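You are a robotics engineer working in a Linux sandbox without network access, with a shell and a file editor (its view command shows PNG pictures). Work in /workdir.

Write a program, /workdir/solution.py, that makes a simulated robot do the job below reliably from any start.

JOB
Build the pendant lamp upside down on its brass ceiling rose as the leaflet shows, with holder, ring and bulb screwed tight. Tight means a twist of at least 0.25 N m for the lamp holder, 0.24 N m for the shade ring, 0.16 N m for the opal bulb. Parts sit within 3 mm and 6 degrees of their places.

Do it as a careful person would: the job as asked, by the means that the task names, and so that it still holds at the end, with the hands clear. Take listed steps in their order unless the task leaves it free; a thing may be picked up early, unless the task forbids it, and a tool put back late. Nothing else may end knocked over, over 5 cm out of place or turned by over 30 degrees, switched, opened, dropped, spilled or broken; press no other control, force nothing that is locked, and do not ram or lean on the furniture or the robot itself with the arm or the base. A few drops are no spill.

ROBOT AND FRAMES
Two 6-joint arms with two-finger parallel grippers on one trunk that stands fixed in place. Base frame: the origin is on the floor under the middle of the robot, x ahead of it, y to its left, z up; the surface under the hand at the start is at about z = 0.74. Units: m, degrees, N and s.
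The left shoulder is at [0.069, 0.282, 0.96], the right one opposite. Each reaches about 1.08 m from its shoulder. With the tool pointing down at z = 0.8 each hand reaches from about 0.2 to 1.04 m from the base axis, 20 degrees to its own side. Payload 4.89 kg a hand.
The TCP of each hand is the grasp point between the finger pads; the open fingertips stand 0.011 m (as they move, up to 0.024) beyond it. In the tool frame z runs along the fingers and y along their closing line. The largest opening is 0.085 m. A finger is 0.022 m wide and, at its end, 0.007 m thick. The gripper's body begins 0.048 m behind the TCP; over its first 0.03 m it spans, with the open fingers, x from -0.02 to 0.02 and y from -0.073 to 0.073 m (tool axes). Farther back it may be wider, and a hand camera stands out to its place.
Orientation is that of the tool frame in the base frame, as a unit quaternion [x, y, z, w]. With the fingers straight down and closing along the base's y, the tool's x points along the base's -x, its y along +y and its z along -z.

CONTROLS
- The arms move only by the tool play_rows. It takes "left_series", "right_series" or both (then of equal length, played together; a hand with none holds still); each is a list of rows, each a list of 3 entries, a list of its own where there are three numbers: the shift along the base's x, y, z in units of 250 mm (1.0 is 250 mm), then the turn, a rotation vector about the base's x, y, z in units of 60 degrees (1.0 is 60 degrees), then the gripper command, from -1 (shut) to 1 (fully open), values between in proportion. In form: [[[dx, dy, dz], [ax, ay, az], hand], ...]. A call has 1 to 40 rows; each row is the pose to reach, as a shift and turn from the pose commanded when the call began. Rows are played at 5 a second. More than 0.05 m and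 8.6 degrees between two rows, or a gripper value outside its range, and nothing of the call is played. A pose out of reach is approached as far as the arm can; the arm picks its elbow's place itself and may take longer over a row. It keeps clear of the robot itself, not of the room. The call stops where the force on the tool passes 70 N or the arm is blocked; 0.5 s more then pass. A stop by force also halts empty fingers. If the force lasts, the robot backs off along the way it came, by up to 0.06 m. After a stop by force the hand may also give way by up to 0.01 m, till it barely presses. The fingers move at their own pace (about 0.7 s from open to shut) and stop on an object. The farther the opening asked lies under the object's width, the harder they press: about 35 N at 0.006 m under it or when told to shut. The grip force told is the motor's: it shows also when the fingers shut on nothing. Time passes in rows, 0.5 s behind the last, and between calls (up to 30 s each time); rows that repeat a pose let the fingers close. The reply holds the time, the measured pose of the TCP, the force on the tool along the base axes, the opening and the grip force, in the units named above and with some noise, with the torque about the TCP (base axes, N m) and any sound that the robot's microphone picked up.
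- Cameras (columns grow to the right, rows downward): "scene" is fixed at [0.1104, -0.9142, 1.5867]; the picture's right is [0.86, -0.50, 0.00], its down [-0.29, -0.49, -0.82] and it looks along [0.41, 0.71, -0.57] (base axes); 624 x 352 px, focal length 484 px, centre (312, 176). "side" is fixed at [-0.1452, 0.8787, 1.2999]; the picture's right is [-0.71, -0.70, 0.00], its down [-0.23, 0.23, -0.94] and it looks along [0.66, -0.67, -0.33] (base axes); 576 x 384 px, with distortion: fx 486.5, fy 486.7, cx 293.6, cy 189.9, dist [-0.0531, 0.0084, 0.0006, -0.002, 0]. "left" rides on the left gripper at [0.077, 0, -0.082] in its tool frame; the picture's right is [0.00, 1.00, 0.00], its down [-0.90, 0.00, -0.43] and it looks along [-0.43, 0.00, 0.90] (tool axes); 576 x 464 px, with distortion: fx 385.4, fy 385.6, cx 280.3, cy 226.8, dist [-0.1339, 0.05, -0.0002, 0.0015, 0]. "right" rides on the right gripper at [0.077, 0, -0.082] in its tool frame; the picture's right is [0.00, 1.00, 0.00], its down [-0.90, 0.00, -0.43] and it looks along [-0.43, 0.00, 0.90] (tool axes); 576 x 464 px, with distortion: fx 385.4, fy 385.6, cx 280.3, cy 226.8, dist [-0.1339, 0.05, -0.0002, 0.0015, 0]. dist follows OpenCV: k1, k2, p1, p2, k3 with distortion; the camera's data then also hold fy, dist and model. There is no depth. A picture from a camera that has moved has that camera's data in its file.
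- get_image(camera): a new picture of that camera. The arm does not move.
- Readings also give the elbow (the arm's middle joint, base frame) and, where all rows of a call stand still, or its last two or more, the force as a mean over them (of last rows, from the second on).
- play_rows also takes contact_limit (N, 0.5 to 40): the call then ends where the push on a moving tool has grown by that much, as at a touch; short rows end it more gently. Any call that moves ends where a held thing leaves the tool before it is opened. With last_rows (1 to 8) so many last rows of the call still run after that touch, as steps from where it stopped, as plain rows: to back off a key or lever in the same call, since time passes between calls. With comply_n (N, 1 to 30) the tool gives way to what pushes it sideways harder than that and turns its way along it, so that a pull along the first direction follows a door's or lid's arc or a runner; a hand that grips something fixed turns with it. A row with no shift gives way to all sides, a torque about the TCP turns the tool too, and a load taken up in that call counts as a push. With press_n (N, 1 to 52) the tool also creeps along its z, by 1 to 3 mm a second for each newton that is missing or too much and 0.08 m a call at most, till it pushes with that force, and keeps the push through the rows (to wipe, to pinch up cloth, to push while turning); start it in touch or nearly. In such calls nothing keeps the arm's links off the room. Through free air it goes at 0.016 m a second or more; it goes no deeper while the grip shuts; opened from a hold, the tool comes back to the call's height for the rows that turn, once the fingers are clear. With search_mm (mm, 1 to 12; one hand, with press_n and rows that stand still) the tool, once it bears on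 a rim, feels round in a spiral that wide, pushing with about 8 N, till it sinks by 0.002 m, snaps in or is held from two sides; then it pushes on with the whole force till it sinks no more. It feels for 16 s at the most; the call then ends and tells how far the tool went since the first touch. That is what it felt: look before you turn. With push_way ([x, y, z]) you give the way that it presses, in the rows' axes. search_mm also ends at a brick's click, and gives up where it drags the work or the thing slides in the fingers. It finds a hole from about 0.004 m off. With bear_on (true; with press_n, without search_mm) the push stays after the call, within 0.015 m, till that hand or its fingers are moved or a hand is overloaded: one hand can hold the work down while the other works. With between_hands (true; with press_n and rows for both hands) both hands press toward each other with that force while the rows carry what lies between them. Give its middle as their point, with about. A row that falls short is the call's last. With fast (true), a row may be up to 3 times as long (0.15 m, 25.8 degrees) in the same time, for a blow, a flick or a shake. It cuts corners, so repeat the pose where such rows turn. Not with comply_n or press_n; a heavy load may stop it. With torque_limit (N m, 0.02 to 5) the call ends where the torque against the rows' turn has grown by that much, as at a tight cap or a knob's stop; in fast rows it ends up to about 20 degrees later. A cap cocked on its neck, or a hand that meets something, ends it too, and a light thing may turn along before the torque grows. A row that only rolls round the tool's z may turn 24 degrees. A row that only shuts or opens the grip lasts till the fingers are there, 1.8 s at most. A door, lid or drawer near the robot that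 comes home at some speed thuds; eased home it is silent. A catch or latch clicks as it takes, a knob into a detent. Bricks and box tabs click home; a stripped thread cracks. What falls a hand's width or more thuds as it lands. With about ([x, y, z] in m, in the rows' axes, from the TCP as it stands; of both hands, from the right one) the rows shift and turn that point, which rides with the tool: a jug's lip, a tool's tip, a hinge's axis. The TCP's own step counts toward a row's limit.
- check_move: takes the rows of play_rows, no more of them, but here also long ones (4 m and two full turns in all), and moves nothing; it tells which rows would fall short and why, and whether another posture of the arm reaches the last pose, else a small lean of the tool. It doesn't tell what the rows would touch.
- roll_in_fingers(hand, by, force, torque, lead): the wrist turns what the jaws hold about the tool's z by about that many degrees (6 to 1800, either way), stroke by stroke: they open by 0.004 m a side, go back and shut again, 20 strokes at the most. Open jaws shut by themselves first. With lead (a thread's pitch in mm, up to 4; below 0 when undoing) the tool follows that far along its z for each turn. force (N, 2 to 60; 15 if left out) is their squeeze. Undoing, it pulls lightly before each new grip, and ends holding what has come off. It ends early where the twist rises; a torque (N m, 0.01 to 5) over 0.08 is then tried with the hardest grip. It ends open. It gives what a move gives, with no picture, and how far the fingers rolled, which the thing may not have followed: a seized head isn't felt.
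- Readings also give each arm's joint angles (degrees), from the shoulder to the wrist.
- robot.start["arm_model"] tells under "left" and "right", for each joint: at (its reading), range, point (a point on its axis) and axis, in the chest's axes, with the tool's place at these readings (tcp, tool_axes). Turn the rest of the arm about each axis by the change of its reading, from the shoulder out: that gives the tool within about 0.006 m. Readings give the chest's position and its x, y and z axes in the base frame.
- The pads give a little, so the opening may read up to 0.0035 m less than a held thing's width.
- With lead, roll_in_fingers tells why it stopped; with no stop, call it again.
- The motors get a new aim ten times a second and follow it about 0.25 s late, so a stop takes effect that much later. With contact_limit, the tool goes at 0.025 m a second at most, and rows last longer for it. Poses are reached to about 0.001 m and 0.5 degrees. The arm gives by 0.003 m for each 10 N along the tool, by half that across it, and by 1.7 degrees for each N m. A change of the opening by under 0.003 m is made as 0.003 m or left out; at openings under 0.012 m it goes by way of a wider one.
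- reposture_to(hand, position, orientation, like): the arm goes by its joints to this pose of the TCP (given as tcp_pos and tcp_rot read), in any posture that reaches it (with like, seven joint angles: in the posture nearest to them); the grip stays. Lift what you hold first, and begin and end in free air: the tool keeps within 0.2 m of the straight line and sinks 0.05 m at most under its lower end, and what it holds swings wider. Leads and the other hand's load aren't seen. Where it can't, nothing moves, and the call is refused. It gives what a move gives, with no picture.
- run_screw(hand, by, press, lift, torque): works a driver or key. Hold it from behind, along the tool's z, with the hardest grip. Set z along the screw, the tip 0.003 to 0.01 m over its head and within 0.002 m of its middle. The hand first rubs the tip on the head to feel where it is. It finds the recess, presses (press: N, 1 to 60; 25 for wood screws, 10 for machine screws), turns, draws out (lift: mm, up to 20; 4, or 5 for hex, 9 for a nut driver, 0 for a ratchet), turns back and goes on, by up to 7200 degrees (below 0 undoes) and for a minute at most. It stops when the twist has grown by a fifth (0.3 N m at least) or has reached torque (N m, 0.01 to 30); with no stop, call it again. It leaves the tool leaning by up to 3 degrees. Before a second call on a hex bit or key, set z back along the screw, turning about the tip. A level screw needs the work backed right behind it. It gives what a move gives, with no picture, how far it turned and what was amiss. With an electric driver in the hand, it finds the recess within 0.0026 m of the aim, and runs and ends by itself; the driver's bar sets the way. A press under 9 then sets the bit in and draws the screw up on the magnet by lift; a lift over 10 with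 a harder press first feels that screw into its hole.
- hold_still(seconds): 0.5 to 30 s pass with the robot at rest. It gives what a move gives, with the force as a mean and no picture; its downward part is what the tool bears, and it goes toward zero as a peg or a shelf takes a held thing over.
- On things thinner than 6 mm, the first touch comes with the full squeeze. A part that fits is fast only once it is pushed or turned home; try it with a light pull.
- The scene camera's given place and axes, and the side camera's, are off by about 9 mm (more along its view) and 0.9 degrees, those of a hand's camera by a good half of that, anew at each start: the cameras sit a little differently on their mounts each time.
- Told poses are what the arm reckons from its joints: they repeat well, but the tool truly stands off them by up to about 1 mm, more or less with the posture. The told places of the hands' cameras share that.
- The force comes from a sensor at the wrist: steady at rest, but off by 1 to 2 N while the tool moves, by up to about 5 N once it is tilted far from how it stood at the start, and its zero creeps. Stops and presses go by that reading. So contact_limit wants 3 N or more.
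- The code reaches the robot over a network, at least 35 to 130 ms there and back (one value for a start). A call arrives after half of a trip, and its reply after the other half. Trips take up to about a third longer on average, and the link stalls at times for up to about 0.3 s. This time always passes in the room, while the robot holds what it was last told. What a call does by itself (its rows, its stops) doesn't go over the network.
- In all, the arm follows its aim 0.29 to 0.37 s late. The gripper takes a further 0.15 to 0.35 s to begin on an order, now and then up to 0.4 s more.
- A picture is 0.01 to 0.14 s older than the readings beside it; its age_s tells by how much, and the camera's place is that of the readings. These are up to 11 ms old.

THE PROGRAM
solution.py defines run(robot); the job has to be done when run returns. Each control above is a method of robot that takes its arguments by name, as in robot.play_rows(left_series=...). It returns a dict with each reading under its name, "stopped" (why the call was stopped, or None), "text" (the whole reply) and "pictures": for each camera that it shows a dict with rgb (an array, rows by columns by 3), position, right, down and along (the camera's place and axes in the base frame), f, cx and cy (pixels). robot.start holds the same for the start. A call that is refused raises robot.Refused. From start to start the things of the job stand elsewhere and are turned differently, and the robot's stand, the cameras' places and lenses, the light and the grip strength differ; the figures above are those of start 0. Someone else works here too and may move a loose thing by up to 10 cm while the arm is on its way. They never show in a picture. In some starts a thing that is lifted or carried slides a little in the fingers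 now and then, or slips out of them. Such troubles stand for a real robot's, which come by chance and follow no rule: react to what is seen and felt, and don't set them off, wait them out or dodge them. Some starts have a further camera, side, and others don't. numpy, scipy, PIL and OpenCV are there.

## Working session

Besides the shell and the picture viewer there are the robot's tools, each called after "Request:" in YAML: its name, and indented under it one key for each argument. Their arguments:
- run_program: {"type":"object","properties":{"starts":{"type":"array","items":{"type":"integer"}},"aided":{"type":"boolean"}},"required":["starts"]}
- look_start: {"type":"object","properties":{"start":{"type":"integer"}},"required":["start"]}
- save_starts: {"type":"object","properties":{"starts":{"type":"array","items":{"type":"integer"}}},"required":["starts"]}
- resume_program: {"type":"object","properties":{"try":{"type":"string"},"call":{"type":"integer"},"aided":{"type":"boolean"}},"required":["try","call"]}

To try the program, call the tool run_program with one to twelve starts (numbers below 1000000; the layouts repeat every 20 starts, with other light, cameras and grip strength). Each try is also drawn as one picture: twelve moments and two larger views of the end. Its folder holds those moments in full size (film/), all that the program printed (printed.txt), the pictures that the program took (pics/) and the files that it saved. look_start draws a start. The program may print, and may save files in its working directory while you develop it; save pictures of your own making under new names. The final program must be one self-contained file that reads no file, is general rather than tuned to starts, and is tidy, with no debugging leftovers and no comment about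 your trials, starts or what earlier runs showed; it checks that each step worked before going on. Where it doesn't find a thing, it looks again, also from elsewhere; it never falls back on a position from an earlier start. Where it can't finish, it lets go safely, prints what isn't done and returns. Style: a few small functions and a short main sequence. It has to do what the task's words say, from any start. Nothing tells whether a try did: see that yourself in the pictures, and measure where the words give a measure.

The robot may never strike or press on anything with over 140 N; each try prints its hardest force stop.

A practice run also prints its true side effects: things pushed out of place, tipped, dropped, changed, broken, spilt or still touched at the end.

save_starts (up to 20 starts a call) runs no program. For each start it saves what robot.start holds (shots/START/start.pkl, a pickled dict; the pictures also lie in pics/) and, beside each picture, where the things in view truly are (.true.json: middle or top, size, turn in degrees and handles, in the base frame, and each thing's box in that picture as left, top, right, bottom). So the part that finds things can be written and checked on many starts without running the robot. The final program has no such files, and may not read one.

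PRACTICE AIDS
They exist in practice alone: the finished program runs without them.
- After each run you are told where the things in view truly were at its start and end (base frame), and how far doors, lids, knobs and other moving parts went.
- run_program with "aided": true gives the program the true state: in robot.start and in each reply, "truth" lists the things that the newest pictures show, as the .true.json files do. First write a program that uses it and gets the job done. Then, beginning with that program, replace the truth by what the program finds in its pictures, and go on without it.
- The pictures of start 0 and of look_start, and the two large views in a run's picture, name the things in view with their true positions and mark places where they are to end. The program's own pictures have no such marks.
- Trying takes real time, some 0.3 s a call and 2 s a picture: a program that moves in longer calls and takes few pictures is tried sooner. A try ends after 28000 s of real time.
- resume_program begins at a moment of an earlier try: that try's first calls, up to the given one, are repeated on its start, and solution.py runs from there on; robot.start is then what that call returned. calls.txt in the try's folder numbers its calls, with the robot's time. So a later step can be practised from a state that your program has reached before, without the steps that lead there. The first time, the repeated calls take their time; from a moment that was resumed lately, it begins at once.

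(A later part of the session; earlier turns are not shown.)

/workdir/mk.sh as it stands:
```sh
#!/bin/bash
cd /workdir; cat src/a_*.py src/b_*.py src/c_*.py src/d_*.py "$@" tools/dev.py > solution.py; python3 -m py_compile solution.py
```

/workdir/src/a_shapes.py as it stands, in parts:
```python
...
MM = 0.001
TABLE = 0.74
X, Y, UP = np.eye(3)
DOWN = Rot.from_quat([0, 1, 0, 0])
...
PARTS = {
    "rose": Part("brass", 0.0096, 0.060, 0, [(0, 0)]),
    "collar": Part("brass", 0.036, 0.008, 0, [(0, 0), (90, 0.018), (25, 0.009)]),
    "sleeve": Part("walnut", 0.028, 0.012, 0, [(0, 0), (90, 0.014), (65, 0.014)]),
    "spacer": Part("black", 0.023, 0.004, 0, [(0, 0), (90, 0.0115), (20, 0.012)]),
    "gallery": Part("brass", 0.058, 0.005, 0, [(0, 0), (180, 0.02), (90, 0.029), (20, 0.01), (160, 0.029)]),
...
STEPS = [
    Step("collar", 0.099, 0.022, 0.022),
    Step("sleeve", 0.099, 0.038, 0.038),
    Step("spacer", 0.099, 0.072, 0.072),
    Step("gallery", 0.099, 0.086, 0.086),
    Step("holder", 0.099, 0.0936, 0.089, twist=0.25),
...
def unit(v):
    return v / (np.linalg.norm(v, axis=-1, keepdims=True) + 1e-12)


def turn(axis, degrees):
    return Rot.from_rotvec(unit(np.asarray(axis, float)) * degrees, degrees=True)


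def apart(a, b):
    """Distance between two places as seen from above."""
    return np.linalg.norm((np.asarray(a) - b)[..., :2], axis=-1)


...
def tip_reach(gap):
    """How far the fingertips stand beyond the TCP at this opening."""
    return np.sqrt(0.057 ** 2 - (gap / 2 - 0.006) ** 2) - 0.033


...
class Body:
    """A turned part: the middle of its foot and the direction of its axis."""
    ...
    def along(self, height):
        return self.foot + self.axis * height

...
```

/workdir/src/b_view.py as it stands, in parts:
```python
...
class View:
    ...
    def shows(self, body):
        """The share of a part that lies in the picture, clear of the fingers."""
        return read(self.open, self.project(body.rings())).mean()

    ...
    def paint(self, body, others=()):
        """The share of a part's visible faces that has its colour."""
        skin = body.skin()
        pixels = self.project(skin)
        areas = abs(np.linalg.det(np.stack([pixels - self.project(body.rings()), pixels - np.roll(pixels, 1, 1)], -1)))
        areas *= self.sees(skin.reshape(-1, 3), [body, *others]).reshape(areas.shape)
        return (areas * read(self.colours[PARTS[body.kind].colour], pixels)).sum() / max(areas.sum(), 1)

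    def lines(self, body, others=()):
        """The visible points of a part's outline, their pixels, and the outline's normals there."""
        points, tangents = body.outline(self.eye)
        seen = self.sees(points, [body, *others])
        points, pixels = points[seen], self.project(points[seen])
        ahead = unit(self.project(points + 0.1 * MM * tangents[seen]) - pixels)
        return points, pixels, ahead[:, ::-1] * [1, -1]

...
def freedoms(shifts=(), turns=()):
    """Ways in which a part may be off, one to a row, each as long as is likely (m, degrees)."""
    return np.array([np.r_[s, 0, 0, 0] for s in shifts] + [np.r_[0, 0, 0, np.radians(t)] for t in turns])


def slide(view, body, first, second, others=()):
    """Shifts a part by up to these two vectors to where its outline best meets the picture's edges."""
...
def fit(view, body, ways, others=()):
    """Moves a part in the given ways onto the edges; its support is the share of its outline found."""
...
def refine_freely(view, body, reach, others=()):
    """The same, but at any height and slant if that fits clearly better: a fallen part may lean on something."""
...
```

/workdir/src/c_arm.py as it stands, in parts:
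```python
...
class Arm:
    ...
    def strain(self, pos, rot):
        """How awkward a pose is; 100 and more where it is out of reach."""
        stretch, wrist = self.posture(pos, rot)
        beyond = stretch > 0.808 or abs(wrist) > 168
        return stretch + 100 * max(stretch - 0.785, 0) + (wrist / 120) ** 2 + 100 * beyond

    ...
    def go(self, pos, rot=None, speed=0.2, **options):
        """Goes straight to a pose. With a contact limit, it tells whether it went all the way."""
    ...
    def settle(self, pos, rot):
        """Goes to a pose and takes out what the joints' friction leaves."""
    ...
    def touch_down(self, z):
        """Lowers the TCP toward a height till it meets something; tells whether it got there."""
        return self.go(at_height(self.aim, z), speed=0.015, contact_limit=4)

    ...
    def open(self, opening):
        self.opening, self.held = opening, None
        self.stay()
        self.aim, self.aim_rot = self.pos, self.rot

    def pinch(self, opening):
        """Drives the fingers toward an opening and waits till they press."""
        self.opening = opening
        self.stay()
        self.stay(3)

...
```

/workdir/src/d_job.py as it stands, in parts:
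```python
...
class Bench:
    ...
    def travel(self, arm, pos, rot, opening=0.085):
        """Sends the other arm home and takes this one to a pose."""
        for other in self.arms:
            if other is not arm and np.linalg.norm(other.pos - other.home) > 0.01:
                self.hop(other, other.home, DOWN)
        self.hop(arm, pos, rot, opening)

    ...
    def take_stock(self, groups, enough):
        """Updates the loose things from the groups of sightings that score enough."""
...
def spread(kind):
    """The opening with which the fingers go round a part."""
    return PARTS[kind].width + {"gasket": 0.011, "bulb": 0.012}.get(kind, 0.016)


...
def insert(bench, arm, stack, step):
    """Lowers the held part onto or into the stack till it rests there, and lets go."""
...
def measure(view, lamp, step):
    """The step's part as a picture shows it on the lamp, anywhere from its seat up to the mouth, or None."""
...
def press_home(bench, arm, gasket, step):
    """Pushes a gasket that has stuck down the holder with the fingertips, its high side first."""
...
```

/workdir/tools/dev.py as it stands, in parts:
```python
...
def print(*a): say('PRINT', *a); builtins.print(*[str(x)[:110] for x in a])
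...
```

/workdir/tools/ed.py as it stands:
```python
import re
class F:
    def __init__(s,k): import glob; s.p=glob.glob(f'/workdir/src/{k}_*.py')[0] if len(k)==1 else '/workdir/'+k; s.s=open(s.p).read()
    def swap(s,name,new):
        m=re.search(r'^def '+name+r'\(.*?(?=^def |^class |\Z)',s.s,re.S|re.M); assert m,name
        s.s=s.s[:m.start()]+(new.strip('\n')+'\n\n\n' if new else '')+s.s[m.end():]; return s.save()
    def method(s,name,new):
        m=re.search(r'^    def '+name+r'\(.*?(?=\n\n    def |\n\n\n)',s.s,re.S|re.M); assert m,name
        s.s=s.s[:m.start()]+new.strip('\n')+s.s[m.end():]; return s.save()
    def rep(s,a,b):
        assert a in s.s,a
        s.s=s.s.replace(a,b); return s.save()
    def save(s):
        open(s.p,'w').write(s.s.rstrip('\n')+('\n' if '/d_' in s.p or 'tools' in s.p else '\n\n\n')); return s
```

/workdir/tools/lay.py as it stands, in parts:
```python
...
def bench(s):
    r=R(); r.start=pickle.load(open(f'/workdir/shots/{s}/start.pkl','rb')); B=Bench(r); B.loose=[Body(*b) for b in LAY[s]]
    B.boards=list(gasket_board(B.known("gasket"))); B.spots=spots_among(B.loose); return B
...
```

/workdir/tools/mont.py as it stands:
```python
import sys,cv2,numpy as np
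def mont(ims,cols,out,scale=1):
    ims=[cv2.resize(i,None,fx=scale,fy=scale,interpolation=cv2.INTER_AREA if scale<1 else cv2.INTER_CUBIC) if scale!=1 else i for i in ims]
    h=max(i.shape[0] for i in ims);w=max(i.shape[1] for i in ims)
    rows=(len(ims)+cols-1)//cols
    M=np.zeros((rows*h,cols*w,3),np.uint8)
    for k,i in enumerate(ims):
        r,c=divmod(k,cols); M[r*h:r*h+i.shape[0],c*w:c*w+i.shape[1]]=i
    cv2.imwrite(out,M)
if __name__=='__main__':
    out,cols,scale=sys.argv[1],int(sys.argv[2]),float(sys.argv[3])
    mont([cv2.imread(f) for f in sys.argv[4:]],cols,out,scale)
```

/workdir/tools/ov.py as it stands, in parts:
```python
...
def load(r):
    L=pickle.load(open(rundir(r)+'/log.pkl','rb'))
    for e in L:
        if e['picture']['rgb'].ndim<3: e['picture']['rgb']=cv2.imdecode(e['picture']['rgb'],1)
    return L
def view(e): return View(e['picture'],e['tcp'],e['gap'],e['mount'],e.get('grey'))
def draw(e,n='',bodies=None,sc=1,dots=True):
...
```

```bash
cd /workdir; grep -v '    play [0-9]*  .*w [-0-9.]* *$\|conta=8.*w [-0-9.]* *$\|follow' runs/049_start121/trace.txt | cut -c1-150 | awk '/look/{l=$3;next}{print l, $0}' | head -30;  python3 tools/ov.py 049_start121 0.8 3 0 1 2
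```

```text
 0 >> free_hands
 881 >> fit_part gasket
0 885   measure None None
1 892   measure None None
2 898   measure None None
8 932 >> pick gasket
8 932   plan <gasket [755.4  52.8 138.6] ax [-0.76  0.54  0.35] s0.69> right cost 24.9 [ 56.   5. -69.] [ 0.7  39.65]
9 939   recognise None None
18 992     play 53 conta=8 l [ 738.6  -17.2 1021.7] tilt 14.8 F [ 0.4 -0.7 -0.2] T -0.02 gap 84.8 0.1 w 21.1  left hand out of reach, approached as far a
19 992   plan <gasket [754.3  53.7 137.8] ax [ 0.24 -0.51  0.82] s0.74> right cost 9.2 [ 42. -11.  33.] [ 0.73 31.  ]
20 1008   recognise <gasket [755.2  54.1 137.8] ax [ 0.24 -0.52  0.82] s0.90> 0.91
20 1015     play 62 conta=4 r [745.3  55.7 915.1] tilt 34.2 F [-0.2 -1.3  0.1] T -0.07 gap 18.4 0.1 w 30.4 stop 8 (right): the force on the tool changed 
20 1015 PRINT the fingers met something on their way to the gasket
20 1015 >> free_hands
20 1018 >> fit_part gasket
21 1029   measure None None
22 1036   measure None None
23 1044   measure None None
23 1044 >> pick gasket
23 1044   plan <gasket [755.2  54.1 137.8] ax [ 0.24 -0.52  0.82] s0.90> right cost 11.0 [-111.   26.  -24.] [   0.72 -118.56]
24 1063   recognise <gasket [755.6  54.5 137.8] ax [ 0.24 -0.51  0.82] s0.89> 0.92
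24 1068     play 82 conta=4 r [740.   46.3 913.9] tilt 34.3 F [ 0.  -2.2 -0.9] T -0.1 gap 19.2 0.0 w -118.4 stop 8 (right): the force on the tool changed
24 1068 PRINT the fingers met something on their way to the gasket
24 1068 >> free_hands
24 1070 >> fit_part gasket
25 1083   measure None None
26 1090   measure None None
27 1097   measure None None
27 1097 >> pick gasket
27 1097   plan <gasket [755.6  54.5 137.8] ax [ 0.24 -0.51  0.82] s0.89> right cost 11.1 [-10.  21.  28.] [  0.75 -29.22]
```

View /workdir/tmp/a.png

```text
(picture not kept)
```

```bash
cd /workdir && python3 - <<'E'
import sys; sys.path.insert(0,'tools')
from ed import F
d=F('d')
d.rep('''[(15, 0), (30, 0), (50, 0.005)]):''','''[(15, 0), (30, 0), (50, 0.005), (35, 0.013), (55, 0.018)]):''')
d.rep('''found.append(refine_freely(view, guess, 3 * MM, lamp))''','''found.append(refine_freely(view, guess, 3 * MM + aside / 6, lamp))''')
d.rep('''        remedy = unhook if body.tilt > 36 else press_home
''','''        remedy = unhook if body.tilt > 36 or apart(body.foot, bench.lamp[0].foot) > 7 * MM else press_home
''')
E
./mk.sh tools/x_res.py; awk 'length>120' src/*
cat > tools/t_g.py <<'E'
import sys,time; sys.path.insert(0,'/workdir/tools')
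from ov import *
Body.__repr__ = lambda b: f"<{((b.foot-UP*TABLE)*1000).round()} t{b.tilt:.0f} h{b.heading:.0f} s{b.support:.2f} sc{b.score:.2f}>"
for r in ('049_start121','045_start121','045_start128','044_start114','044_start115','044_start117','044_start118','045_start122'):
  L=load(r); out=[]
  for e in L:
    if e.get('inspect') in (5,7):
        lamp=[Body('rose',e['lamp'])]; lamp+=[Body(s.kind,lamp[0].along(s.seat)) for s in STEPS[:e['inspect']]]
        t=time.time(); out.append(measure(view(e),lamp,STEPS[e['inspect']]) or round(time.time()-t))
  print(r,out)
E
python3 tools/t_g.py
```

```text
049_start121 [<[754.  54. 138.] t35 h-65 s0.79 sc0.00>, <[754.  55. 138.] t35 h-65 s0.70 sc0.00>, <[755.  55. 138.] t35 h-65 s0.77 sc0.00>, <[754.  54. 138.] t35 h-65 s0.78 sc0.00>, <[755.  55. 138.] t35 h-65 s0.72 sc0.00>, <[755.  55. 138.] t35 h-65 s0.76 sc0.00>, <[754.  54. 138.] t35 h-65 s0.78 sc0.00>, <[754.  55. 138.] t35 h-65 s0.73 sc0.00>, <[755.  55. 138.] t35 h-65 s0.80 sc0.00>]
045_start121 [<[747.  66. 114.] t0 h0 s0.82 sc0.00>, 7, 8, 7, 7, 7, 7, 7, 8, 8, 8, 7, 8, <[748.  65. 122.] t0 h0 s0.88 sc0.00>]
045_start128 [<[827.  -5. 133.] t51 h5 s0.96 sc0.00>, 7, 6, 6, 6, 6, 7, 7, 7, 7, 7, 7, <[797.  -7. 114.] t0 h0 s0.81 sc0.00>, <[796.  -9. 122.] t0 h0 s0.96 sc0.00>]
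044_start114 [6, 7, 7, <[796. -29. 115.] t0 h0 s0.81 sc0.00>, <[796. -29. 122.] t0 h0 s0.90 sc0.00>]
044_start115 [8, 7, 7, <[711. -19. 114.] t0 h0 s0.81 sc0.00>, 8, 9, 8, 8, 8, 9, <[725.  -0. 122.] t0 h0 s0.91 sc0.00>]
044_start117 [7, 7, 7, <[694. -58. 114.] t0 h0 s0.82 sc0.00>, <[694. -58. 122.] t0 h0 s0.92 sc0.00>]
044_start118 [7, 7, 7, <[790. -43. 114.] t0 h0 s0.82 sc0.00>, 8, 8, 8, 7, 7, 8, <[789. -43. 122.] t0 h0 s0.88 sc0.00>]
045_start122 [<[674. -85. 114.] t0 h0 s0.82 sc0.00>, 7, 7, 7, <[674. -83. 122.] t0 h0 s0.93 sc0.00>]
```

Request:
resume_program:
  try: "047_start121"
  call: 475
  aided: true

```text
start 121: the program ran to its end; ended at 1070 s after 72 calls; force stops 0; side effects: none; picture: runs/050_start121/film.png
truly, at the start (base frame, m): brass ceiling rose middle [0.748, 0.065, 0.789], turned 67.0 degrees; brass collar middle [0.709, 0.181, 0.748], turned 116.0 degrees; walnut sleeve middle [0.577, 0.1, 0.757], turned -1.0 degrees; knurled spacer middle [0.967, 0.188, 0.747], turned 82.0 degrees; brass gallery middle [0.875, 0.101, 0.75], turned 177.0 degrees; shade gasket middle [0.832, 0.311, 0.757], turned -79.0 degrees; shade gasket middle [0.85, 0.221, 0.757], turned -79.0 degrees; green glass shade middle [0.863, -0.184, 0.764], turned -56.0 degrees; lamp holder middle [0.706, 0.28, 0.768], turned -166.0 degrees; shade ring middle [0.608, -0.118, 0.747], turned -9.0 degrees; opal bulb middle [0.677, -0.164, 0.761], turned 158.0 degrees; bulb holder middle [0.665, -0.26, 0.752], turned -90.0 degrees
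truly, at the end (base frame, m): brass ceiling rose middle [0.75, 0.07, 0.789], turned 61.0 degrees; brass collar middle [0.75, 0.07, 0.77], turned 122.0 degrees; walnut sleeve middle [0.75, 0.07, 0.795], turned 17.0 degrees; knurled spacer middle [0.749, 0.07, 0.819], turned 85.0 degrees; brass gallery middle [0.75, 0.07, 0.836], turned 165.0 degrees; shade gasket middle [0.735, 0.07, 0.879], turned -156.0 degrees; green glass shade middle [0.75, 0.071, 0.882], turned -45.0 degrees; lamp holder middle [0.75, 0.07, 0.857], turned 148.0 degrees; shade ring middle [0.608, -0.118, 0.747], turned -9.0 degrees; opal bulb middle [0.665, -0.26, 0.78], turned 170.0 degrees; bulb holder middle [0.665, -0.26, 0.752], turned -90.0 degrees
the left arm stopped in row 5 (left hand): the held thing left the tool; the commanded pose is now the measure
the fingers met something on their way to the gasket
the left hand met something on its way down
```

```bash
cd /workdir; grep -v 'follow' runs/050_start121/trace.txt | cut -c1-135 | head -64; cat > tools/t_h.py <<'E'
import sys; sys.path.insert(0,'/workdir/tools')
from ov import *
e=[e for e in load('045_start128') if e.get('inspect')==5][0]
lamp=[Body('rose',e['lamp'])]; lamp+=[Body(s.kind,lamp[0].along(s.seat)) for s in STEPS[:5]]
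b=measure(view(e),lamp,STEPS[5]); print(len(view(e).lines(b,lamp)[0]), view(e).shows(b))
L=load('050_start121')
mont([draw(e,'128',[b]+lamp[-1:],sc=.8)]+[draw(L[i],i,sc=.8) for i in (0,1,2,len(L)-2,len(L)-1)],3,'/workdir/tmp/a.png')
E
python3 tools/t_h.py
```

```text
0 >> free_hands
880     play 1  l [766.6  82.4 962.2] tilt 0.6 F [ 1.   0.4 -0.4] T -0.01 gap 24.0 0.1 w -34.1  
881     play 2  r [ 479.9 -480.1 1080.1] tilt 0.3 F [-1.4  0.3 -0.2] T 0.0 gap 85.2 0.1 w 26.7  
881 >> fit_part gasket
883     play 3  l [748.2  65.8 951.4] tilt 0.2 F [ 1.5  0.3 -0.3] T 0.02 gap 60.0 0.0 w 0.0  
885     play 4 conta=8 l [748.2  65.9 920.3] tilt 0.2 F [0.8 0.6 0. ] T 0.01 gap 60.0 0.0 w -0.1  
885   look 0
885   measure <gasket [753.7  54.1 138. ] ax [ 0.24 -0.52  0.82] s0.79> 0.93
893     play 6  l [747.1  66.8 920.3] tilt 0.2 F [ 0.9 -0.4  0.2] T 0.01 gap 60.0 0.1 w -0.1  
893   look 1
893   measure <gasket [753.8  54.3 138. ] ax [ 0.25 -0.52  0.82] s0.77> 0.9
893 >> unhook left gasket
900     play 8  l [746.8  66.7 951.5] tilt 0.2 F [ 0.3  0.  -0.6] T -0.01 gap 60.0 0.1 w -0.1  
902     play 9  l [754.3  52.  950.8] tilt 10.1 F [ 1.  -0.4 -0.8] T 0.03 gap 72.0 0.1 w -43.9  
906     play 10 conta=8 l [754.4  51.9 888.3] tilt 10.1 F [0.9 0.3 0.6] T 0.02 gap 72.0 0.0 w -43.8  
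908     play 11  l [754.4  51.8 888.5] tilt 10.1 F [0.8 0.5 0.5] T 0.04 gap 55.6 23.0 w -43.8  
909     play 12  l [754.4  51.8 888.5] tilt 10.1 F [0.9 0.5 0.6] T 0.02 gap 55.6 22.7 w -43.8  
911     play 13  l [746.2  70.1 895.4] tilt 25.0 F [1.7 0.7 1.2] T -0.08 gap 48.8 0.0 w -51.4 stop 5 (left): the held thing left the to
911 PRINT the left arm stopped in row 5 (left hand): the held thing left the tool; the commanded pose is now the measured one
911 >> free_hands
912     play 14  l [746.1  70.3 895.3] tilt 25.0 F [1.9 0.5 0.9] T -0.09 gap 60.7 0.0 w -51.4  
913     play 15  r [ 479.8 -480.1 1080.1] tilt 0.3 F [-0.5 -0.3 -1.1] T 0.0 gap 85.2 0.1 w 26.7  
913 >> fit_part gasket
914     play 16  l [746.   70.5 920.2] tilt 25.0 F [1.2 0.4 0.7] T -0.06 gap 60.7 0.0 w -51.4  
916     play 17  l [747.3  67.2 920.5] tilt 0.2 F [0.9 0.6 0.4] T 0.01 gap 60.7 0.3 w 0.2  
916   look 2
916   measure None None
925     play 19  l [748.5  68.7 920.1] tilt 0.2 F [ 0.3  0.3 -0.4] T 0.02 gap 60.7 0.1 w -49.9  
925   look 3
925   measure None None
934     play 21  l [748.6  67.6 920.3] tilt 0.1 F [ 0.7 -0.2  0. ] T 0.02 gap 60.7 0.0 w -100.3  
934   look 4
934   measure None None
945     play 23  l [748.4  67.6 951.4] tilt 0.1 F [ 1.   0.2 -0.5] T 0.03 gap 60.7 0.1 w -100.2  
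947     play 24  l [748.5  67.8 951.5] tilt 0.3 F [ 1.  -0.2 -0.5] T -0.01 gap 85.2 0.1 w 0.3  
949     play 25  l [ 673.7  240.  1092.3] tilt 14.7 F [ 0.8 -0.6 -0.4] T -0.02 gap 85.2 0.0 w -0.1  
950     play 26  l [ 673.5  239.9 1092.5] tilt 15.2 F [1.3 0.  0.4] T 0.01 gap 85.2 0.1 w 3.5  
950   look 5
952     play 28  l [ 673.5  420.3 1092. ] tilt 15.1 F [ 0.9 -1.3  0. ] T -0.04 gap 85.2 0.1 w -11.4  
952   look 6
954     play 30  l [ 673.5   59.4 1091.1] tilt 15.2 F [ 0.7 -0.2 -0.3] T 0.01 gap 85.2 0.1 w 17.2  
954   look 7
954 >> pick gasket
954   plan <gasket [731.6  67.7 137.7] ax [-0.07 -0.07  1.  ] s0.90> left cost 5.4 [-90.   4.   4.] [  0.64 -70.1 ]
972     play 32  l [706.7  65.3 951.7] tilt 5.9 F [0.6 0.  0. ] T 0.02 gap 19.2 0.0 w -70.0  
973     play 33 conta=8 l [706.5  66.4 939.6] tilt 5.9 F [ 0.8 -0.4  0.6] T 0.03 gap 19.2 0.0 w -69.9  
973   look 8
973   recognise None None
977     play 35  l [706.7  66.1 951.1] tilt 5.9 F [0.5 0.  0.2] T 0.01 gap 19.2 0.1 w -69.9  
980     play 36  l [ 673.7  240.  1092.2] tilt 14.9 F [ 0.2 -0.3  0.7] T 0.0 gap 85.2 0.2 w 3.7  
980   look 9
982     play 38  l [ 673.4  420.1 1092.3] tilt 14.9 F [ 1.1 -1.  -0.6] T -0.03 gap 85.2 0.0 w -11.2  
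982   look 10
985     play 40  l [ 673.8   59.9 1091.8] tilt 14.9 F [1.2 0.7 0.8] T 0.02 gap 85.2 0.1 w 17.4  
985   look 11
999     play 42  l [ 479.6  480.1 1080.3] tilt 0.2 F [ 1.6 -0.1 -0.6] T 0.01 gap 85.2 0.1 w -26.6  
1002     play 43  r [ 673.4 -240.9 1091.7] tilt 14.9 F [-0.6 -0.1 -1.8] T -0.01 gap 85.2 0.0 w -3.6  
1002   look 12
1005     play 45  r [ 673.4 -418.8 1092.4] tilt 14.9 F [-0.6  0.2 -0.2] T 0.01 gap 85.2 0.1 w 11.0  
1005   look 13
1008     play 47  r [ 672.8  -61.3 1092.4] tilt 14.9 F [-0.4 -0.7 -0.2] T -0.03 gap 85.2 0.0 w -17.3  
1008   look 14
1008   plan <gasket [731.5  67.7 140.8] ax [-0.63  0.08  0.78] s0.82> right cost 4.4 [ 77.  -5. -39.] [ 0.64 48.6 ]
1016     play 49  r [734.9  65.  955.3] tilt 39.2 F [-1.4  0.  -0.3] T 0.03 gap 18.7 0.1 w 48.3  
84 0.9583333333333334
```

View /workdir/tmp/a.png

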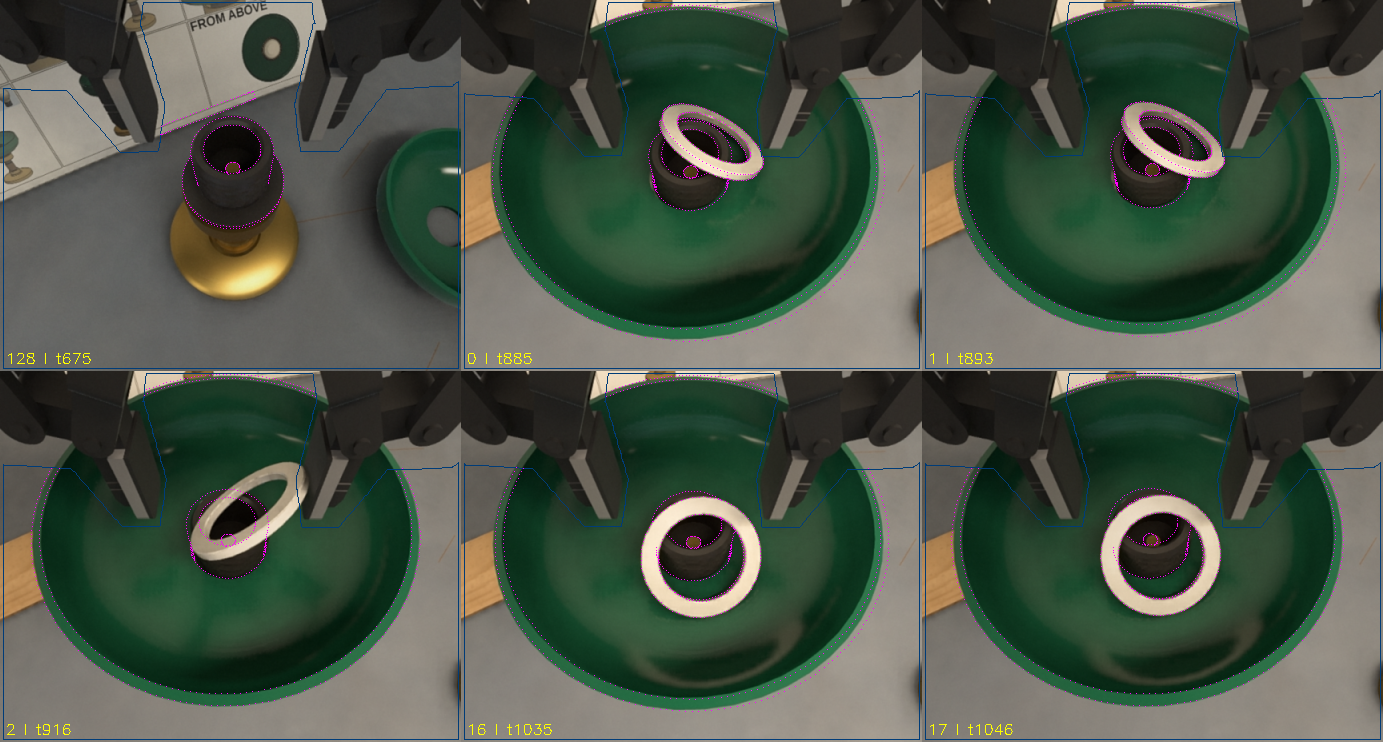

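```bash
cd /workdir; grep -v 'follow' runs/050_start121/trace.txt | cut -c1-135 | tail -16 | head -9; python3 - <<'E'
import sys; sys.path.insert(0,'tools')
from ed import F
d=F('d')
d.swap('unhook','''
def unhook(bench, arm, gasket, step):
    """Lifts a gasket that hangs over the holder's rim by its outside, turns it level and sets it onto the holder."""
    hinge, width = np.cross(UP, gasket.axis), 2 * gasket.radius
    level = turn(hinge, -gasket.tilt)
    ways = [turn(hinge, lean) * turn(UP, gasket.heading + side) * DOWN for lean in (10, 25, 40) for side in (0, 180)]
    rot = min(ways, key=lambda rot: arm.strain(gasket.middle, rot) + arm.strain(gasket.middle, level * rot))
    beyond = rot.apply(UP) * 0.011
    bench.travel(arm, gasket.middle - beyond + UP * 0.035, rot, width + 0.02)
    arm.settle(arm.aim, rot)
    arm.touch_down(arm.aim[2] - 0.035)
    arm.pinch(width - 0.007)
    arm.go(arm.aim + UP * 0.012, speed=0.02)
    arm.settle(bench.lamp[0].along(step.mouth + 0.012) - level.apply(beyond), level * rot)
    arm.touch_down(arm.aim[2] - 0.012)
    arm.open(width + 0.014)
''')
d.rep('''    bench.travel(arm, gasket.middle - beyond + UP * 0.035, rot, width + 0.02)
    arm.settle(arm.aim, rot)
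    arm.touch_down(arm.aim[2] - 0.035)
''','''    over = gasket.middle - beyond + UP * 0.035
    bench.travel(arm, over, rot, width + 0.02)
    arm.settle(over, rot)
    arm.touch_down(over[2] - 0.035)
''')
d.swap('measure','''
def stuck_gaskets(view, lamp, step):
    """Fits of a gasket that sits at a slant on the holder. Seen edge-on it would fit any straight line."""
    for yaw, (tilt, aside) in product(range(0, 360, 30), [(15, 0), (30, 0), (50, 0.005), (35, 0.013), (55, 0.018)]):
        foot = lamp[0].along(step.mouth - 0.007) + turn(UP, yaw).apply(X * aside)
        guess = Body("gasket", foot, (turn(UP, yaw) * turn(Y, tilt)).apply(UP))
        body = refine_freely(view, guess, 3 * MM + aside / 6, lamp)
        if abs(unit(view.eye - body.foot) @ body.axis) > 0.3:
            yield body


def measure(view, lamp, step):
    """The step's part as a picture shows it on the lamp, anywhere from its seat up to the mouth, or None."""
    found = []
    for z in np.arange(step.seat, step.mouth + 4 * MM, 6 * MM):
        guess = slide(view, Body(step.kind, lamp[0].along(z)), UP * 3 * MM, view.tool.apply(Y) * MM, lamp)
        found.append(fit(view, guess, freedoms([X * MM, Y * MM, UP * 3 * MM]), lamp))
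    if step.kind == "gasket" and max(body.support for body in found) < 0.7:
        found += stuck_gaskets(view, lamp, step)
    enough = {"collar": 0.41, "ring": 0.53, "shade": 0.53}.get(step.kind, 0.62)
    found = [body for body in found if body.support > enough and body.foot[2] > TABLE + step.seat - 2.5 * MM]
    return max((body for body in found if view.paint(body, lamp) > 0.25), key=lambda body: body.support, default=None)
''')
E
./mk.sh tools/x_res.py; awk 'length>120' src/*
```

```text
1046     play 63  l [747.5  67.4 919.7] tilt 0.3 F [ 1.  -0.4  0.3] T 0.03 gap 60.4 0.0 w 0.3  
1046   look 17
1046   measure <gasket [732.8  67.7 136.1] ax [-0.56  0.02  0.83] s0.91> 0.97
1046 >> unhook left gasket
1056     play 65  l [747.6  67.2 951. ] tilt 0.3 F [1.  0.4 0.1] T 0.01 gap 60.4 0.0 w -0.2  
1058     play 66  l [726.6  68.2 951.4] tilt 40.0 F [ 1.2  0.3 -0.1] T 0.0 gap 72.5 0.1 w 14.9  
1062     play 67 conta=8 l [725.2  66.3 891.6] tilt 40.1 F [ 0.7 -3.2  3.1] T 0.06 gap 65.5 3.4 w 14.9 stop 2 (left): the force on the 
1062 PRINT the left hand met something on its way down
1062 >> retire
```

Request:
resume_program:
  try: "047_start121"
  call: 475
  aided: true

```text
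start 121: the program ran to its end; ended at 1175 s after 109 calls; force stops 0; side effects: none; picture: runs/051_start121/film.png
truly, at the start (base frame, m): brass ceiling rose middle [0.748, 0.065, 0.789], turned 67.0 degrees; brass collar middle [0.709, 0.181, 0.748], turned 116.0 degrees; walnut sleeve middle [0.577, 0.1, 0.757], turned -1.0 degrees; knurled spacer middle [0.967, 0.188, 0.747], turned 82.0 degrees; brass gallery middle [0.875, 0.101, 0.75], turned 177.0 degrees; shade gasket middle [0.832, 0.311, 0.757], turned -79.0 degrees; shade gasket middle [0.85, 0.221, 0.757], turned -79.0 degrees; green glass shade middle [0.863, -0.184, 0.764], turned -56.0 degrees; lamp holder middle [0.706, 0.28, 0.768], turned -166.0 degrees; shade ring middle [0.608, -0.118, 0.747], turned -9.0 degrees; opal bulb middle [0.677, -0.164, 0.761], turned 158.0 degrees; bulb holder middle [0.665, -0.26, 0.752], turned -90.0 degrees
truly, at the end (base frame, m): brass ceiling rose middle [0.748, 0.067, 0.789], turned 62.0 degrees; brass collar middle [0.748, 0.067, 0.77], turned 122.0 degrees; walnut sleeve middle [0.748, 0.067, 0.795], turned 17.0 degrees; knurled spacer middle [0.748, 0.067, 0.819], turned 86.0 degrees; brass gallery middle [0.748, 0.067, 0.836], turned 166.0 degrees; shade gasket middle [0.751, 0.063, 0.879], turned -12.0 degrees; shade gasket middle [0.748, 0.068, 0.856], turned -111.0 degrees; green glass shade middle [0.748, 0.069, 0.882], turned -45.0 degrees; lamp holder middle [0.748, 0.067, 0.857], turned 149.0 degrees; shade ring middle [0.608, -0.118, 0.747], turned -9.0 degrees; opal bulb middle [0.665, -0.26, 0.78], turned 170.0 degrees; bulb holder middle [0.665, -0.26, 0.752], turned -90.0 degrees
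the left arm stopped in row 5 (left hand): the held thing left the tool; the commanded pose is now the measure
the fingers met something on their way to the gasket
the gasket isn't on its seat
```

```bash
cd /workdir; awk '/>> unhook/{p=1} /look/{p=0} p&&/play/{print;next} !/play|follow|measure None/' runs/051_start121/trace.txt | cut -c1-125 | awk '/look/{l=$3;next}{print l, $0}'
```

```text
 0 >> free_hands
 881 >> fit_part gasket
0 885   measure <gasket [753.6  54.1 138. ] ax [ 0.25 -0.52  0.82] s0.79> 0.91
1 896   measure <gasket [753.8  54.2 138. ] ax [ 0.25 -0.52  0.82] s0.79> 0.9
1 896 >> unhook left gasket
1 907     play 8  l [747.   66.7 951.2] tilt 0.2 F [ 1.   0.3 -0.8] T 0.0 gap 60.0 0.1 w -0.1  
1 909     play 9  l [755.   51.7 951.6] tilt 10.1 F [ 0.3  0.3 -0.1] T 0.0 gap 76.0 0.1 w -43.9  
1 911     play 10 conta=8 l [754.6  51.7 926. ] tilt 10.0 F [ 0.7 -0.6  0. ] T 0.01 gap 76.0 0.0 w -43.8  
1 912     play 11  l [754.6  51.7 926.1] tilt 10.0 F [ 0.7 -0.5  0. ] T 0.02 gap 76.0 0.0 w -43.8  
1 913     play 12  l [754.6  51.7 926.1] tilt 10.0 F [ 0.6 -0.3 -0.2] T 0.01 gap 76.0 0.0 w -43.8  
1 914     play 13  l [755.9  50.8 925.9] tilt 10.0 F [ 0.5 -0.5 -0.5] T 0.0 gap 76.0 0.1 w -43.8  
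1 914     play 14  l [755.6  51.9 926.1] tilt 10.0 F [ 0.7 -0.8 -0.5] T 0.0 gap 76.0 0.1 w -43.8  
1 918     play 15 conta=4 l [754.7  51.7 891. ] tilt 10.1 F [ 0.8 -0.9 -0.5] T 0.01 gap 76.0 0.0 w -43.8  
1 919     play 16  l [754.7  51.6 891.2] tilt 10.0 F [ 1.1 -1.1  0. ] T 0.01 gap 55.6 23.2 w -43.8  
1 921     play 17  l [754.7  51.6 891.2] tilt 10.0 F [ 1.2 -1.1  0.4] T 0.02 gap 55.6 23.6 w -43.8  
1 923     play 18  l [754.9  51.5 902.9] tilt 10.0 F [ 0.8 -0.3 -1.5] T 0.02 gap 53.2 11.7 w -43.8  
1 924     play 19  l [745.9  72.2 908. ] tilt 24.9 F [3.3 2.2 3.5] T -0.01 gap 48.0 2.5 w -51.2 stop 5 (left): the held thing l
1 924 PRINT the left arm stopped in row 5 (left hand): the held thing left the tool; the commanded pose is now the measured one
1 924 >> free_hands
1 926     play 20  l [745.9  72.2 908. ] tilt 25.0 F [1.1 0.2 1. ] T -0.01 gap 60.0 0.1 w -51.1  
1 927     play 21  r [ 479.8 -480.2 1080. ] tilt 0.3 F [-0.7 -1.  -0.8] T 0.02 gap 85.2 0.1 w 26.7  
1 927 >> fit_part gasket
1 928     play 22  l [746.   72.3 919.8] tilt 25.0 F [ 1.3 -0.4  0.1] T -0.04 gap 60.0 0.1 w -51.1  
1 930     play 23  l [747.2  67.2 920.1] tilt 0.1 F [ 1.3 -0.4  0.3] T 0.02 gap 60.0 0.0 w -0.1  
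10 997 >> pick gasket
10 997   plan <gasket [751.5  60.  140.3] ax [-0.74  0.49  0.45] s0.67> right cost 13.8 [ 58.   3. -63.] [ 0.69 35.68]
11 1004   recognise None None
21 1060   plan <gasket [751.   61.9 137.2] ax [ 0.26 -0.54  0.8 ] s0.76> right cost 4.0 [17.  6. 36.] [0.74 1.16]
22 1076   recognise <gasket [751.9  62.6 137.2] ax [ 0.25 -0.54  0.8 ] s0.83> 0.91
22 1082 PRINT the fingers met something on their way to the gasket
22 1082 >> free_hands
22 1085 >> fit_part gasket
23 1096   measure <gasket [750.5  62.5 138. ] ax [ 0.31 -0.48  0.82] s0.85> 0.95
24 1107   measure <gasket [750.6  62.3 138. ] ax [ 0.31 -0.48  0.82] s0.85> 0.95
24 1107 >> press_home left gasket
27 1157 PRINT the gasket isn't on its seat
27 1157 >> retire
27 1157 >> free_hands
27 1175 cpu 133
```

```bash
cd /workdir; python3 - <<'E'
import sys; sys.path.insert(0,'tools')
from ed import F
d=F('d')
d.swap('unhook','')
d.rep('''[(15, 0), (30, 0), (50, 0.005), (35, 0.013), (55, 0.018)]''','''[(15, 0), (28, 0), (36, 0.009), (50, 0.009)]''')
d.rep('product(range(0, 360, 30), [(15','product(range(0, 360, 20), [(15')
d.rep('3 * MM + aside / 6','3 * MM + aside * 0.7')
d.rep('''    if body is None or body.foot[2] > TABLE + step.rest + 2.5 * MM:
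        if body:
            bench.loose.append(body)
''','''    if body is None or body.foot[2] > TABLE + step.rest + 2.5 * MM or body.tilt > 25:
        if body:  # it hangs at the mouth and is taken up again
            bench.take_stock([[body]], -1)
''')
d.rep('''    if step.kind == "gasket" and body and body.foot[2] > TABLE + step.seat + 2 * MM:
        remedy = unhook if body.tilt > 36 or apart(body.foot, bench.lamp[0].foot) > 7 * MM else press_home
        remedy(bench, arm, body, step)
''','''    if step.kind == "gasket" and body and body.foot[2] > TABLE + step.seat + 2 * MM and body.tilt < 33:
        press_home(bench, arm, body, step)
''')
d.swap('top_grasps','''
def top_grasps(body):
    """The same for a standing part. A gasket is best taken at its high side, by a hand as square to it as fits."""
    part, thin = PARTS[body.kind], body.kind == "gasket"
    leans, sides = (0, -6, -12, -18, -26, 12, 24), {part.off_axis, -part.off_axis}
    slants = np.arange(body.tilt, -1, -12) if thin else [body.tilt]
    for slant, lean, yaw, side in product(slants, leans, range(0, 360, 15), sides):
        rot = turn(np.cross(UP, body.axis), slant) * turn(UP, yaw) * turn(Y, lean) * DOWN
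        outward = unit(np.cross(body.axis, np.cross(rot.apply(Y), body.axis))) * side
        tips = body.along(part.tips + (0 if thin else 0.008 * abs(np.sin(np.radians(lean))))) + outward
        cost = abs(lean) / (1 if thin else 5) - 200 * outward[2]
        if thin:
            lowest = tips[2] - abs(rot.as_matrix()[2, :2]) @ [0.011, spread(body.kind) / 2 + 0.007]
            cost += 1500 * max(TABLE - 2 * MM - lowest, 0) + (body.tilt - slant) / 8 + max(slant - 35, 0) / 3
        yield tips - rot.apply(UP) * tip_reach(part.width), rot, cost
''')
E
./mk.sh tools/x_res.py; awk 'length>120' src/*
cat > tools/t_g.py <<'E'
import sys,time; sys.path.insert(0,'/workdir/tools')
from ov import *
from multiprocessing import Pool
Body.__repr__ = lambda b: f"<{((b.foot-UP*TABLE)*1000).round().astype(int)} t{b.tilt:.0f} h{b.heading:.0f} s{b.support:.2f}>"
def one(r):
  L=load(r); out=[]
  for e in L:
    if e.get('inspect') in (5,7):
        lamp=[Body('rose',e['lamp'])]; lamp+=[Body(s.kind,lamp[0].along(s.seat)) for s in STEPS[:e['inspect']]]
        t=time.process_time(); b=measure(view(e),lamp,STEPS[e['inspect']]); out.append((b if b.tilt else 'ok') if b else round(time.process_time()-t))
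  return r,out
for r in Pool(4).map(one,sys.argv[1:]): print(*r)
E
OMP_NUM_THREADS=1 python3 tools/t_g.py 050_start121 051_start121 040_start102 041_start102 045_start128 044_start115 044_start118 044_start117; for r in runs/04[0-3]_start102; do echo $r $(wc -l < $r/calls.txt) $(grep -c 'play\|look' $r/trace.txt); done
```

```text
050_start121 [<[753  54 138] t36 h-64 s0.70>, <[754  55 138] t36 h-64 s0.69>, 12, 12, 12, <[732  68 136] t34 h178 s0.91>, <[733  68 136] t34 h178 s0.91>]
051_start121 [<[753  54 138] t36 h-64 s0.70>, <[754  54 138] t36 h-64 s0.70>, 12, 12, 12, <[750  63 138] t36 h-57 s0.82>, <[750  62 138] t36 h-57 s0.80>, <[749  65 138] t36 h-57 s0.79>, <[750  65 138] t36 h-57 s0.84>, <[750  65 138] t36 h-57 s0.75>]
040_start102 [<[669 -92 136] t53 h-127 s0.92>, <[667 -93 138] t50 h-124 s0.65>, <[668 -91 137] t53 h-143 s0.90>, <[668 -91 136] t53 h-143 s0.89>, <[668 -91 137] t53 h-142 s0.90>, <[668 -91 137] t53 h-142 s0.90>, <[668 -90 136] t53 h-145 s0.90>, <[669 -89 136] t21 h162 s0.76>]
041_start102 [<[669 -92 136] t53 h-127 s0.92>, <[669 -91 137] t33 h142 s0.69>, <[669 -92 136] t53 h-127 s0.90>, 10]
045_start128 [10, 11, 11, 11, 11, 11, 11, 11, 11, 11, 11, 10, <[797  -7 114] t0 h0 s0.81>, <[796  -9 122] t0 h0 s0.96>]
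044_start115 [11, 11, 10, <[711 -19 114] t0 h0 s0.81>, 12, 12, 12, 12, 11, 11, <[725   0 122] t0 h0 s0.91>]
044_start118 [11, 11, 11, <[790 -43 114] t0 h0 s0.82>, 13, 12, 12, 12, 11, 11, <[789 -43 122] t0 h0 s0.88>]
044_start117 [11, 11, 11, <[694 -58 114] t0 h0 s0.82>, <[694 -58 122] t0 h0 s0.92>]
runs/040_start102 438 63
runs/041_start102 420 45
runs/042_start102 407 32
runs/043_start102 358 15
```

Request:
resume_program:
  try: "047_start121"
  call: 475
  aided: true

```text
start 121: the program ran to its end; ended at 1095 s after 87 calls; force stops 0; side effects: none; picture: runs/052_start121/film.png
truly, at the start (base frame, m): brass ceiling rose middle [0.748, 0.065, 0.789], turned 67.0 degrees; brass collar middle [0.709, 0.181, 0.748], turned 116.0 degrees; walnut sleeve middle [0.577, 0.1, 0.757], turned -1.0 degrees; knurled spacer middle [0.967, 0.188, 0.747], turned 82.0 degrees; brass gallery middle [0.875, 0.101, 0.75], turned 177.0 degrees; shade gasket middle [0.832, 0.311, 0.757], turned -79.0 degrees; shade gasket middle [0.85, 0.221, 0.757], turned -79.0 degrees; green glass shade middle [0.863, -0.184, 0.764], turned -56.0 degrees; lamp holder middle [0.706, 0.28, 0.768], turned -166.0 degrees; shade ring middle [0.608, -0.118, 0.747], turned -9.0 degrees; opal bulb middle [0.677, -0.164, 0.761], turned 158.0 degrees; bulb holder middle [0.665, -0.26, 0.752], turned -90.0 degrees
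truly, at the end (base frame, m): brass ceiling rose middle [0.744, 0.074, 0.789], turned 61.0 degrees; brass collar middle [0.744, 0.074, 0.77], turned 121.0 degrees; walnut sleeve middle [0.744, 0.074, 0.795], turned 17.0 degrees; knurled spacer middle [0.744, 0.074, 0.819], turned 85.0 degrees; brass gallery middle [0.744, 0.074, 0.836], turned 165.0 degrees; shade gasket middle [0.744, 0.073, 0.864], turned 2.0 degrees; green glass shade middle [0.745, 0.075, 0.882], turned -46.0 degrees; lamp holder middle [0.744, 0.074, 0.857], turned 148.0 degrees; shade ring middle [0.608, -0.118, 0.747], turned -9.0 degrees; opal bulb middle [0.665, -0.26, 0.78], turned 170.0 degrees; bulb holder middle [0.665, -0.26, 0.752], turned -90.0 degrees
the fingers didn't get hold of the gasket
the fingers didn't get hold of the gasket
seated
```

```bash
cd /workdir; cat > sh.sh <<'E'
#!/bin/bash
awk '/conta=4/{p=4} /look/{p=0} /play/{if(p>0&&p--!=2)print;next} !/follow|measure None|free_hands|retire/' /workdir/runs/$1/trace.txt | cut -c1-${W:-122} | awk '/look/{l=$3;next}{print l, $0}'
E
chmod +x sh.sh; ./sh.sh 052_start121
```

```text
 881 >> fit_part gasket
0 885   measure <gasket [753.4  54.3 138. ] ax [ 0.26 -0.53  0.81] s0.70> 0.9
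0 885 >> pick gasket
0 885   plan <gasket [753.4  54.3 138. ] ax [ 0.26 -0.53  0.81] s0.70> right cost 3.3 [30. -1. 12.] [0.75 7.28]
1 908   recognise <gasket [754.9  54.1 138. ] ax [ 0.23 -0.54  0.81] s0.79> 0.95
1 914     play 14 conta=4 r [746.5  66.7 914.3] tilt 11.9 F [-0.1 -1.2 -0.1] T -0.01 gap 18.7 0.0 w 6.8  
1 916     play 15  r [746.4  66.8 914.7] tilt 11.9 F [-0.6  0.  -0.8] T -0.03 gap 0.0 19.6 w 6.8  
1 917 PRINT the fingers didn't get hold of the gasket
1 918     play 17  l [ 479.5  479.7 1080.3] tilt 0.1 F [ 0.1  0.3 -0.1] T 0.0 gap 84.8 0.1 w -26.6  
1 920 >> fit_part gasket
4 961   measure <gasket [755.9  54.3 138. ] ax [ 0.27 -0.52  0.81] s0.62> 0.83
4 961 >> pick gasket
4 961   plan <gasket [755.9  54.3 138. ] ax [ 0.27 -0.52  0.81] s0.62> left cost 4.4 [-150.    1.  -12.] [   0.73 -129.52]
5 979   recognise <gasket [756.   53.3 138. ] ax [ 0.28 -0.52  0.81] s0.71> 0.92
5 988     play 32 conta=4 l [748.7  65.7 914.3] tilt 12.0 F [ 0.6 -0.4 -0.1] T 0.02 gap 18.4 0.0 w -129.5  
5 989     play 33  l [748.7  65.7 914.4] tilt 12.0 F [ 0.9 -0.6 -0.1] T 0.03 gap 0.0 19.4 w -129.5  
5 990 PRINT the fingers didn't get hold of the gasket
5 992     play 35  l [748.7  65.8 914.6] tilt 12.0 F [ 0.9 -0.9  0.4] T 0.02 gap 12.0 0.0 w -129.5  
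5 993 >> fit_part gasket
6 998   measure <gasket [758.3  51.9 135.1] ax [ 0.3  -0.51  0.8 ] s0.62> 0.76
6 998 >> pick gasket
6 998   plan <gasket [758.3  51.9 135.1] ax [ 0.3  -0.51  0.8 ] s0.62> left cost 7.5 [15.  0.  1.] [ 0.7  31.88]
7 1015   recognise <gasket [757.3  52.  135.1] ax [ 0.33 -0.5   0.8 ] s0.61> 0.89
7 1022     play 47 conta=4 l [754.8  72.  911. ] tilt 1.6 F [ 1.  -0.4 -0.4] T 0.01 gap 18.7 0.0 w 32.5  
7 1024     play 48  l [754.9  72.1 911.5] tilt 1.6 F [ 0.7 -0.5  1.4] T 0.01 gap 10.0 23.8 w 32.5  
7 1027     play 50  l [754.4  72.4 970.9] tilt 1.6 F [ 0.9  0.2 -0.5] T -0.01 gap 4.0 19.4 w 32.5  
7 1027 >> tip_up left
7 1039 >> set_down left
7 1040     play 54 conta=4 l [645.4 290.2 786. ] tilt 36.3 F [0.8 1.6 1.3] T -0.07 gap 0.0 19.5 w 4.2 stop 1 (left): the hel
7 1042     play 55  l [645.3 290.1 786.1] tilt 36.3 F [0.9 1.5 1.5] T -0.08 gap 13.9 0.1 w 4.2  
7 1042 >> pick gasket
7 1042   plan <gasket [657.4 254.8  27.7] ax [-0.  0.  1.] s0.00> left cost 1.3 [-45.  -0.  -0.] [  0.5  -40.36]
7 1047     play 57  l [640.7 238.7 950.8] tilt 0.3 F [ 0.   0.4 -0.2] T 0.02 gap 18.7 0.1 w -40.6  
8 1053   recognise <gasket [653.3 256.5  -0.7] ax [-0. -0.  1.] s0.80> 0.94
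8 1063     play 64 conta=4 l [636.2 239.2 764.3] tilt 0.2 F [0.9 0.  1. ] T 0.01 gap 18.7 0.1 w -40.3 stop 15 (left): the fo
8 1064     play 65  l [636.1 239.1 764.4] tilt 0.2 F [0.2 0.1 1.3] T 0.03 gap 10.0 24.2 w -40.3  
8 1068     play 67  l [636.3 239.3 824.6] tilt 0.2 F [1.  0.6 0.1] T 0.02 gap 10.0 24.0 w -40.3  
8 1068 >> insert left gasket
9 1074   hold <gasket [747.1  66.4 180.9] ax [-0.01  0.    1.  ] s0.88> 0
10 1076   hold <gasket [744.4  73.9 160. ] ax [-0.01 -0.    1.  ] s0.89> 0
10 1080     play 77 conta=4 l [736.3  52.6 909.2] tilt 0.2 F [ 0.1 -0.6  1.5] T 0.04 gap 10.0 24.1 w -1.6 stop 4 (left): the 
10 1081     play 78  l [736.3  52.6 909.2] tilt 0.2 F [ 0.5 -0.4  0.9] T 0.04 gap 16.1 0.1 w -1.6  
10 1084     play 80  l [743.   74.1 951. ] tilt 0.1 F [ 0.8 -1.3  1. ] T 0.01 gap 60.4 0.0 w -0.1  
11 1086   measure <gasket [743.6  73.2 122. ] s0.91> 0.98
11 1086 PRINT seated
11 1095 cpu 82
```

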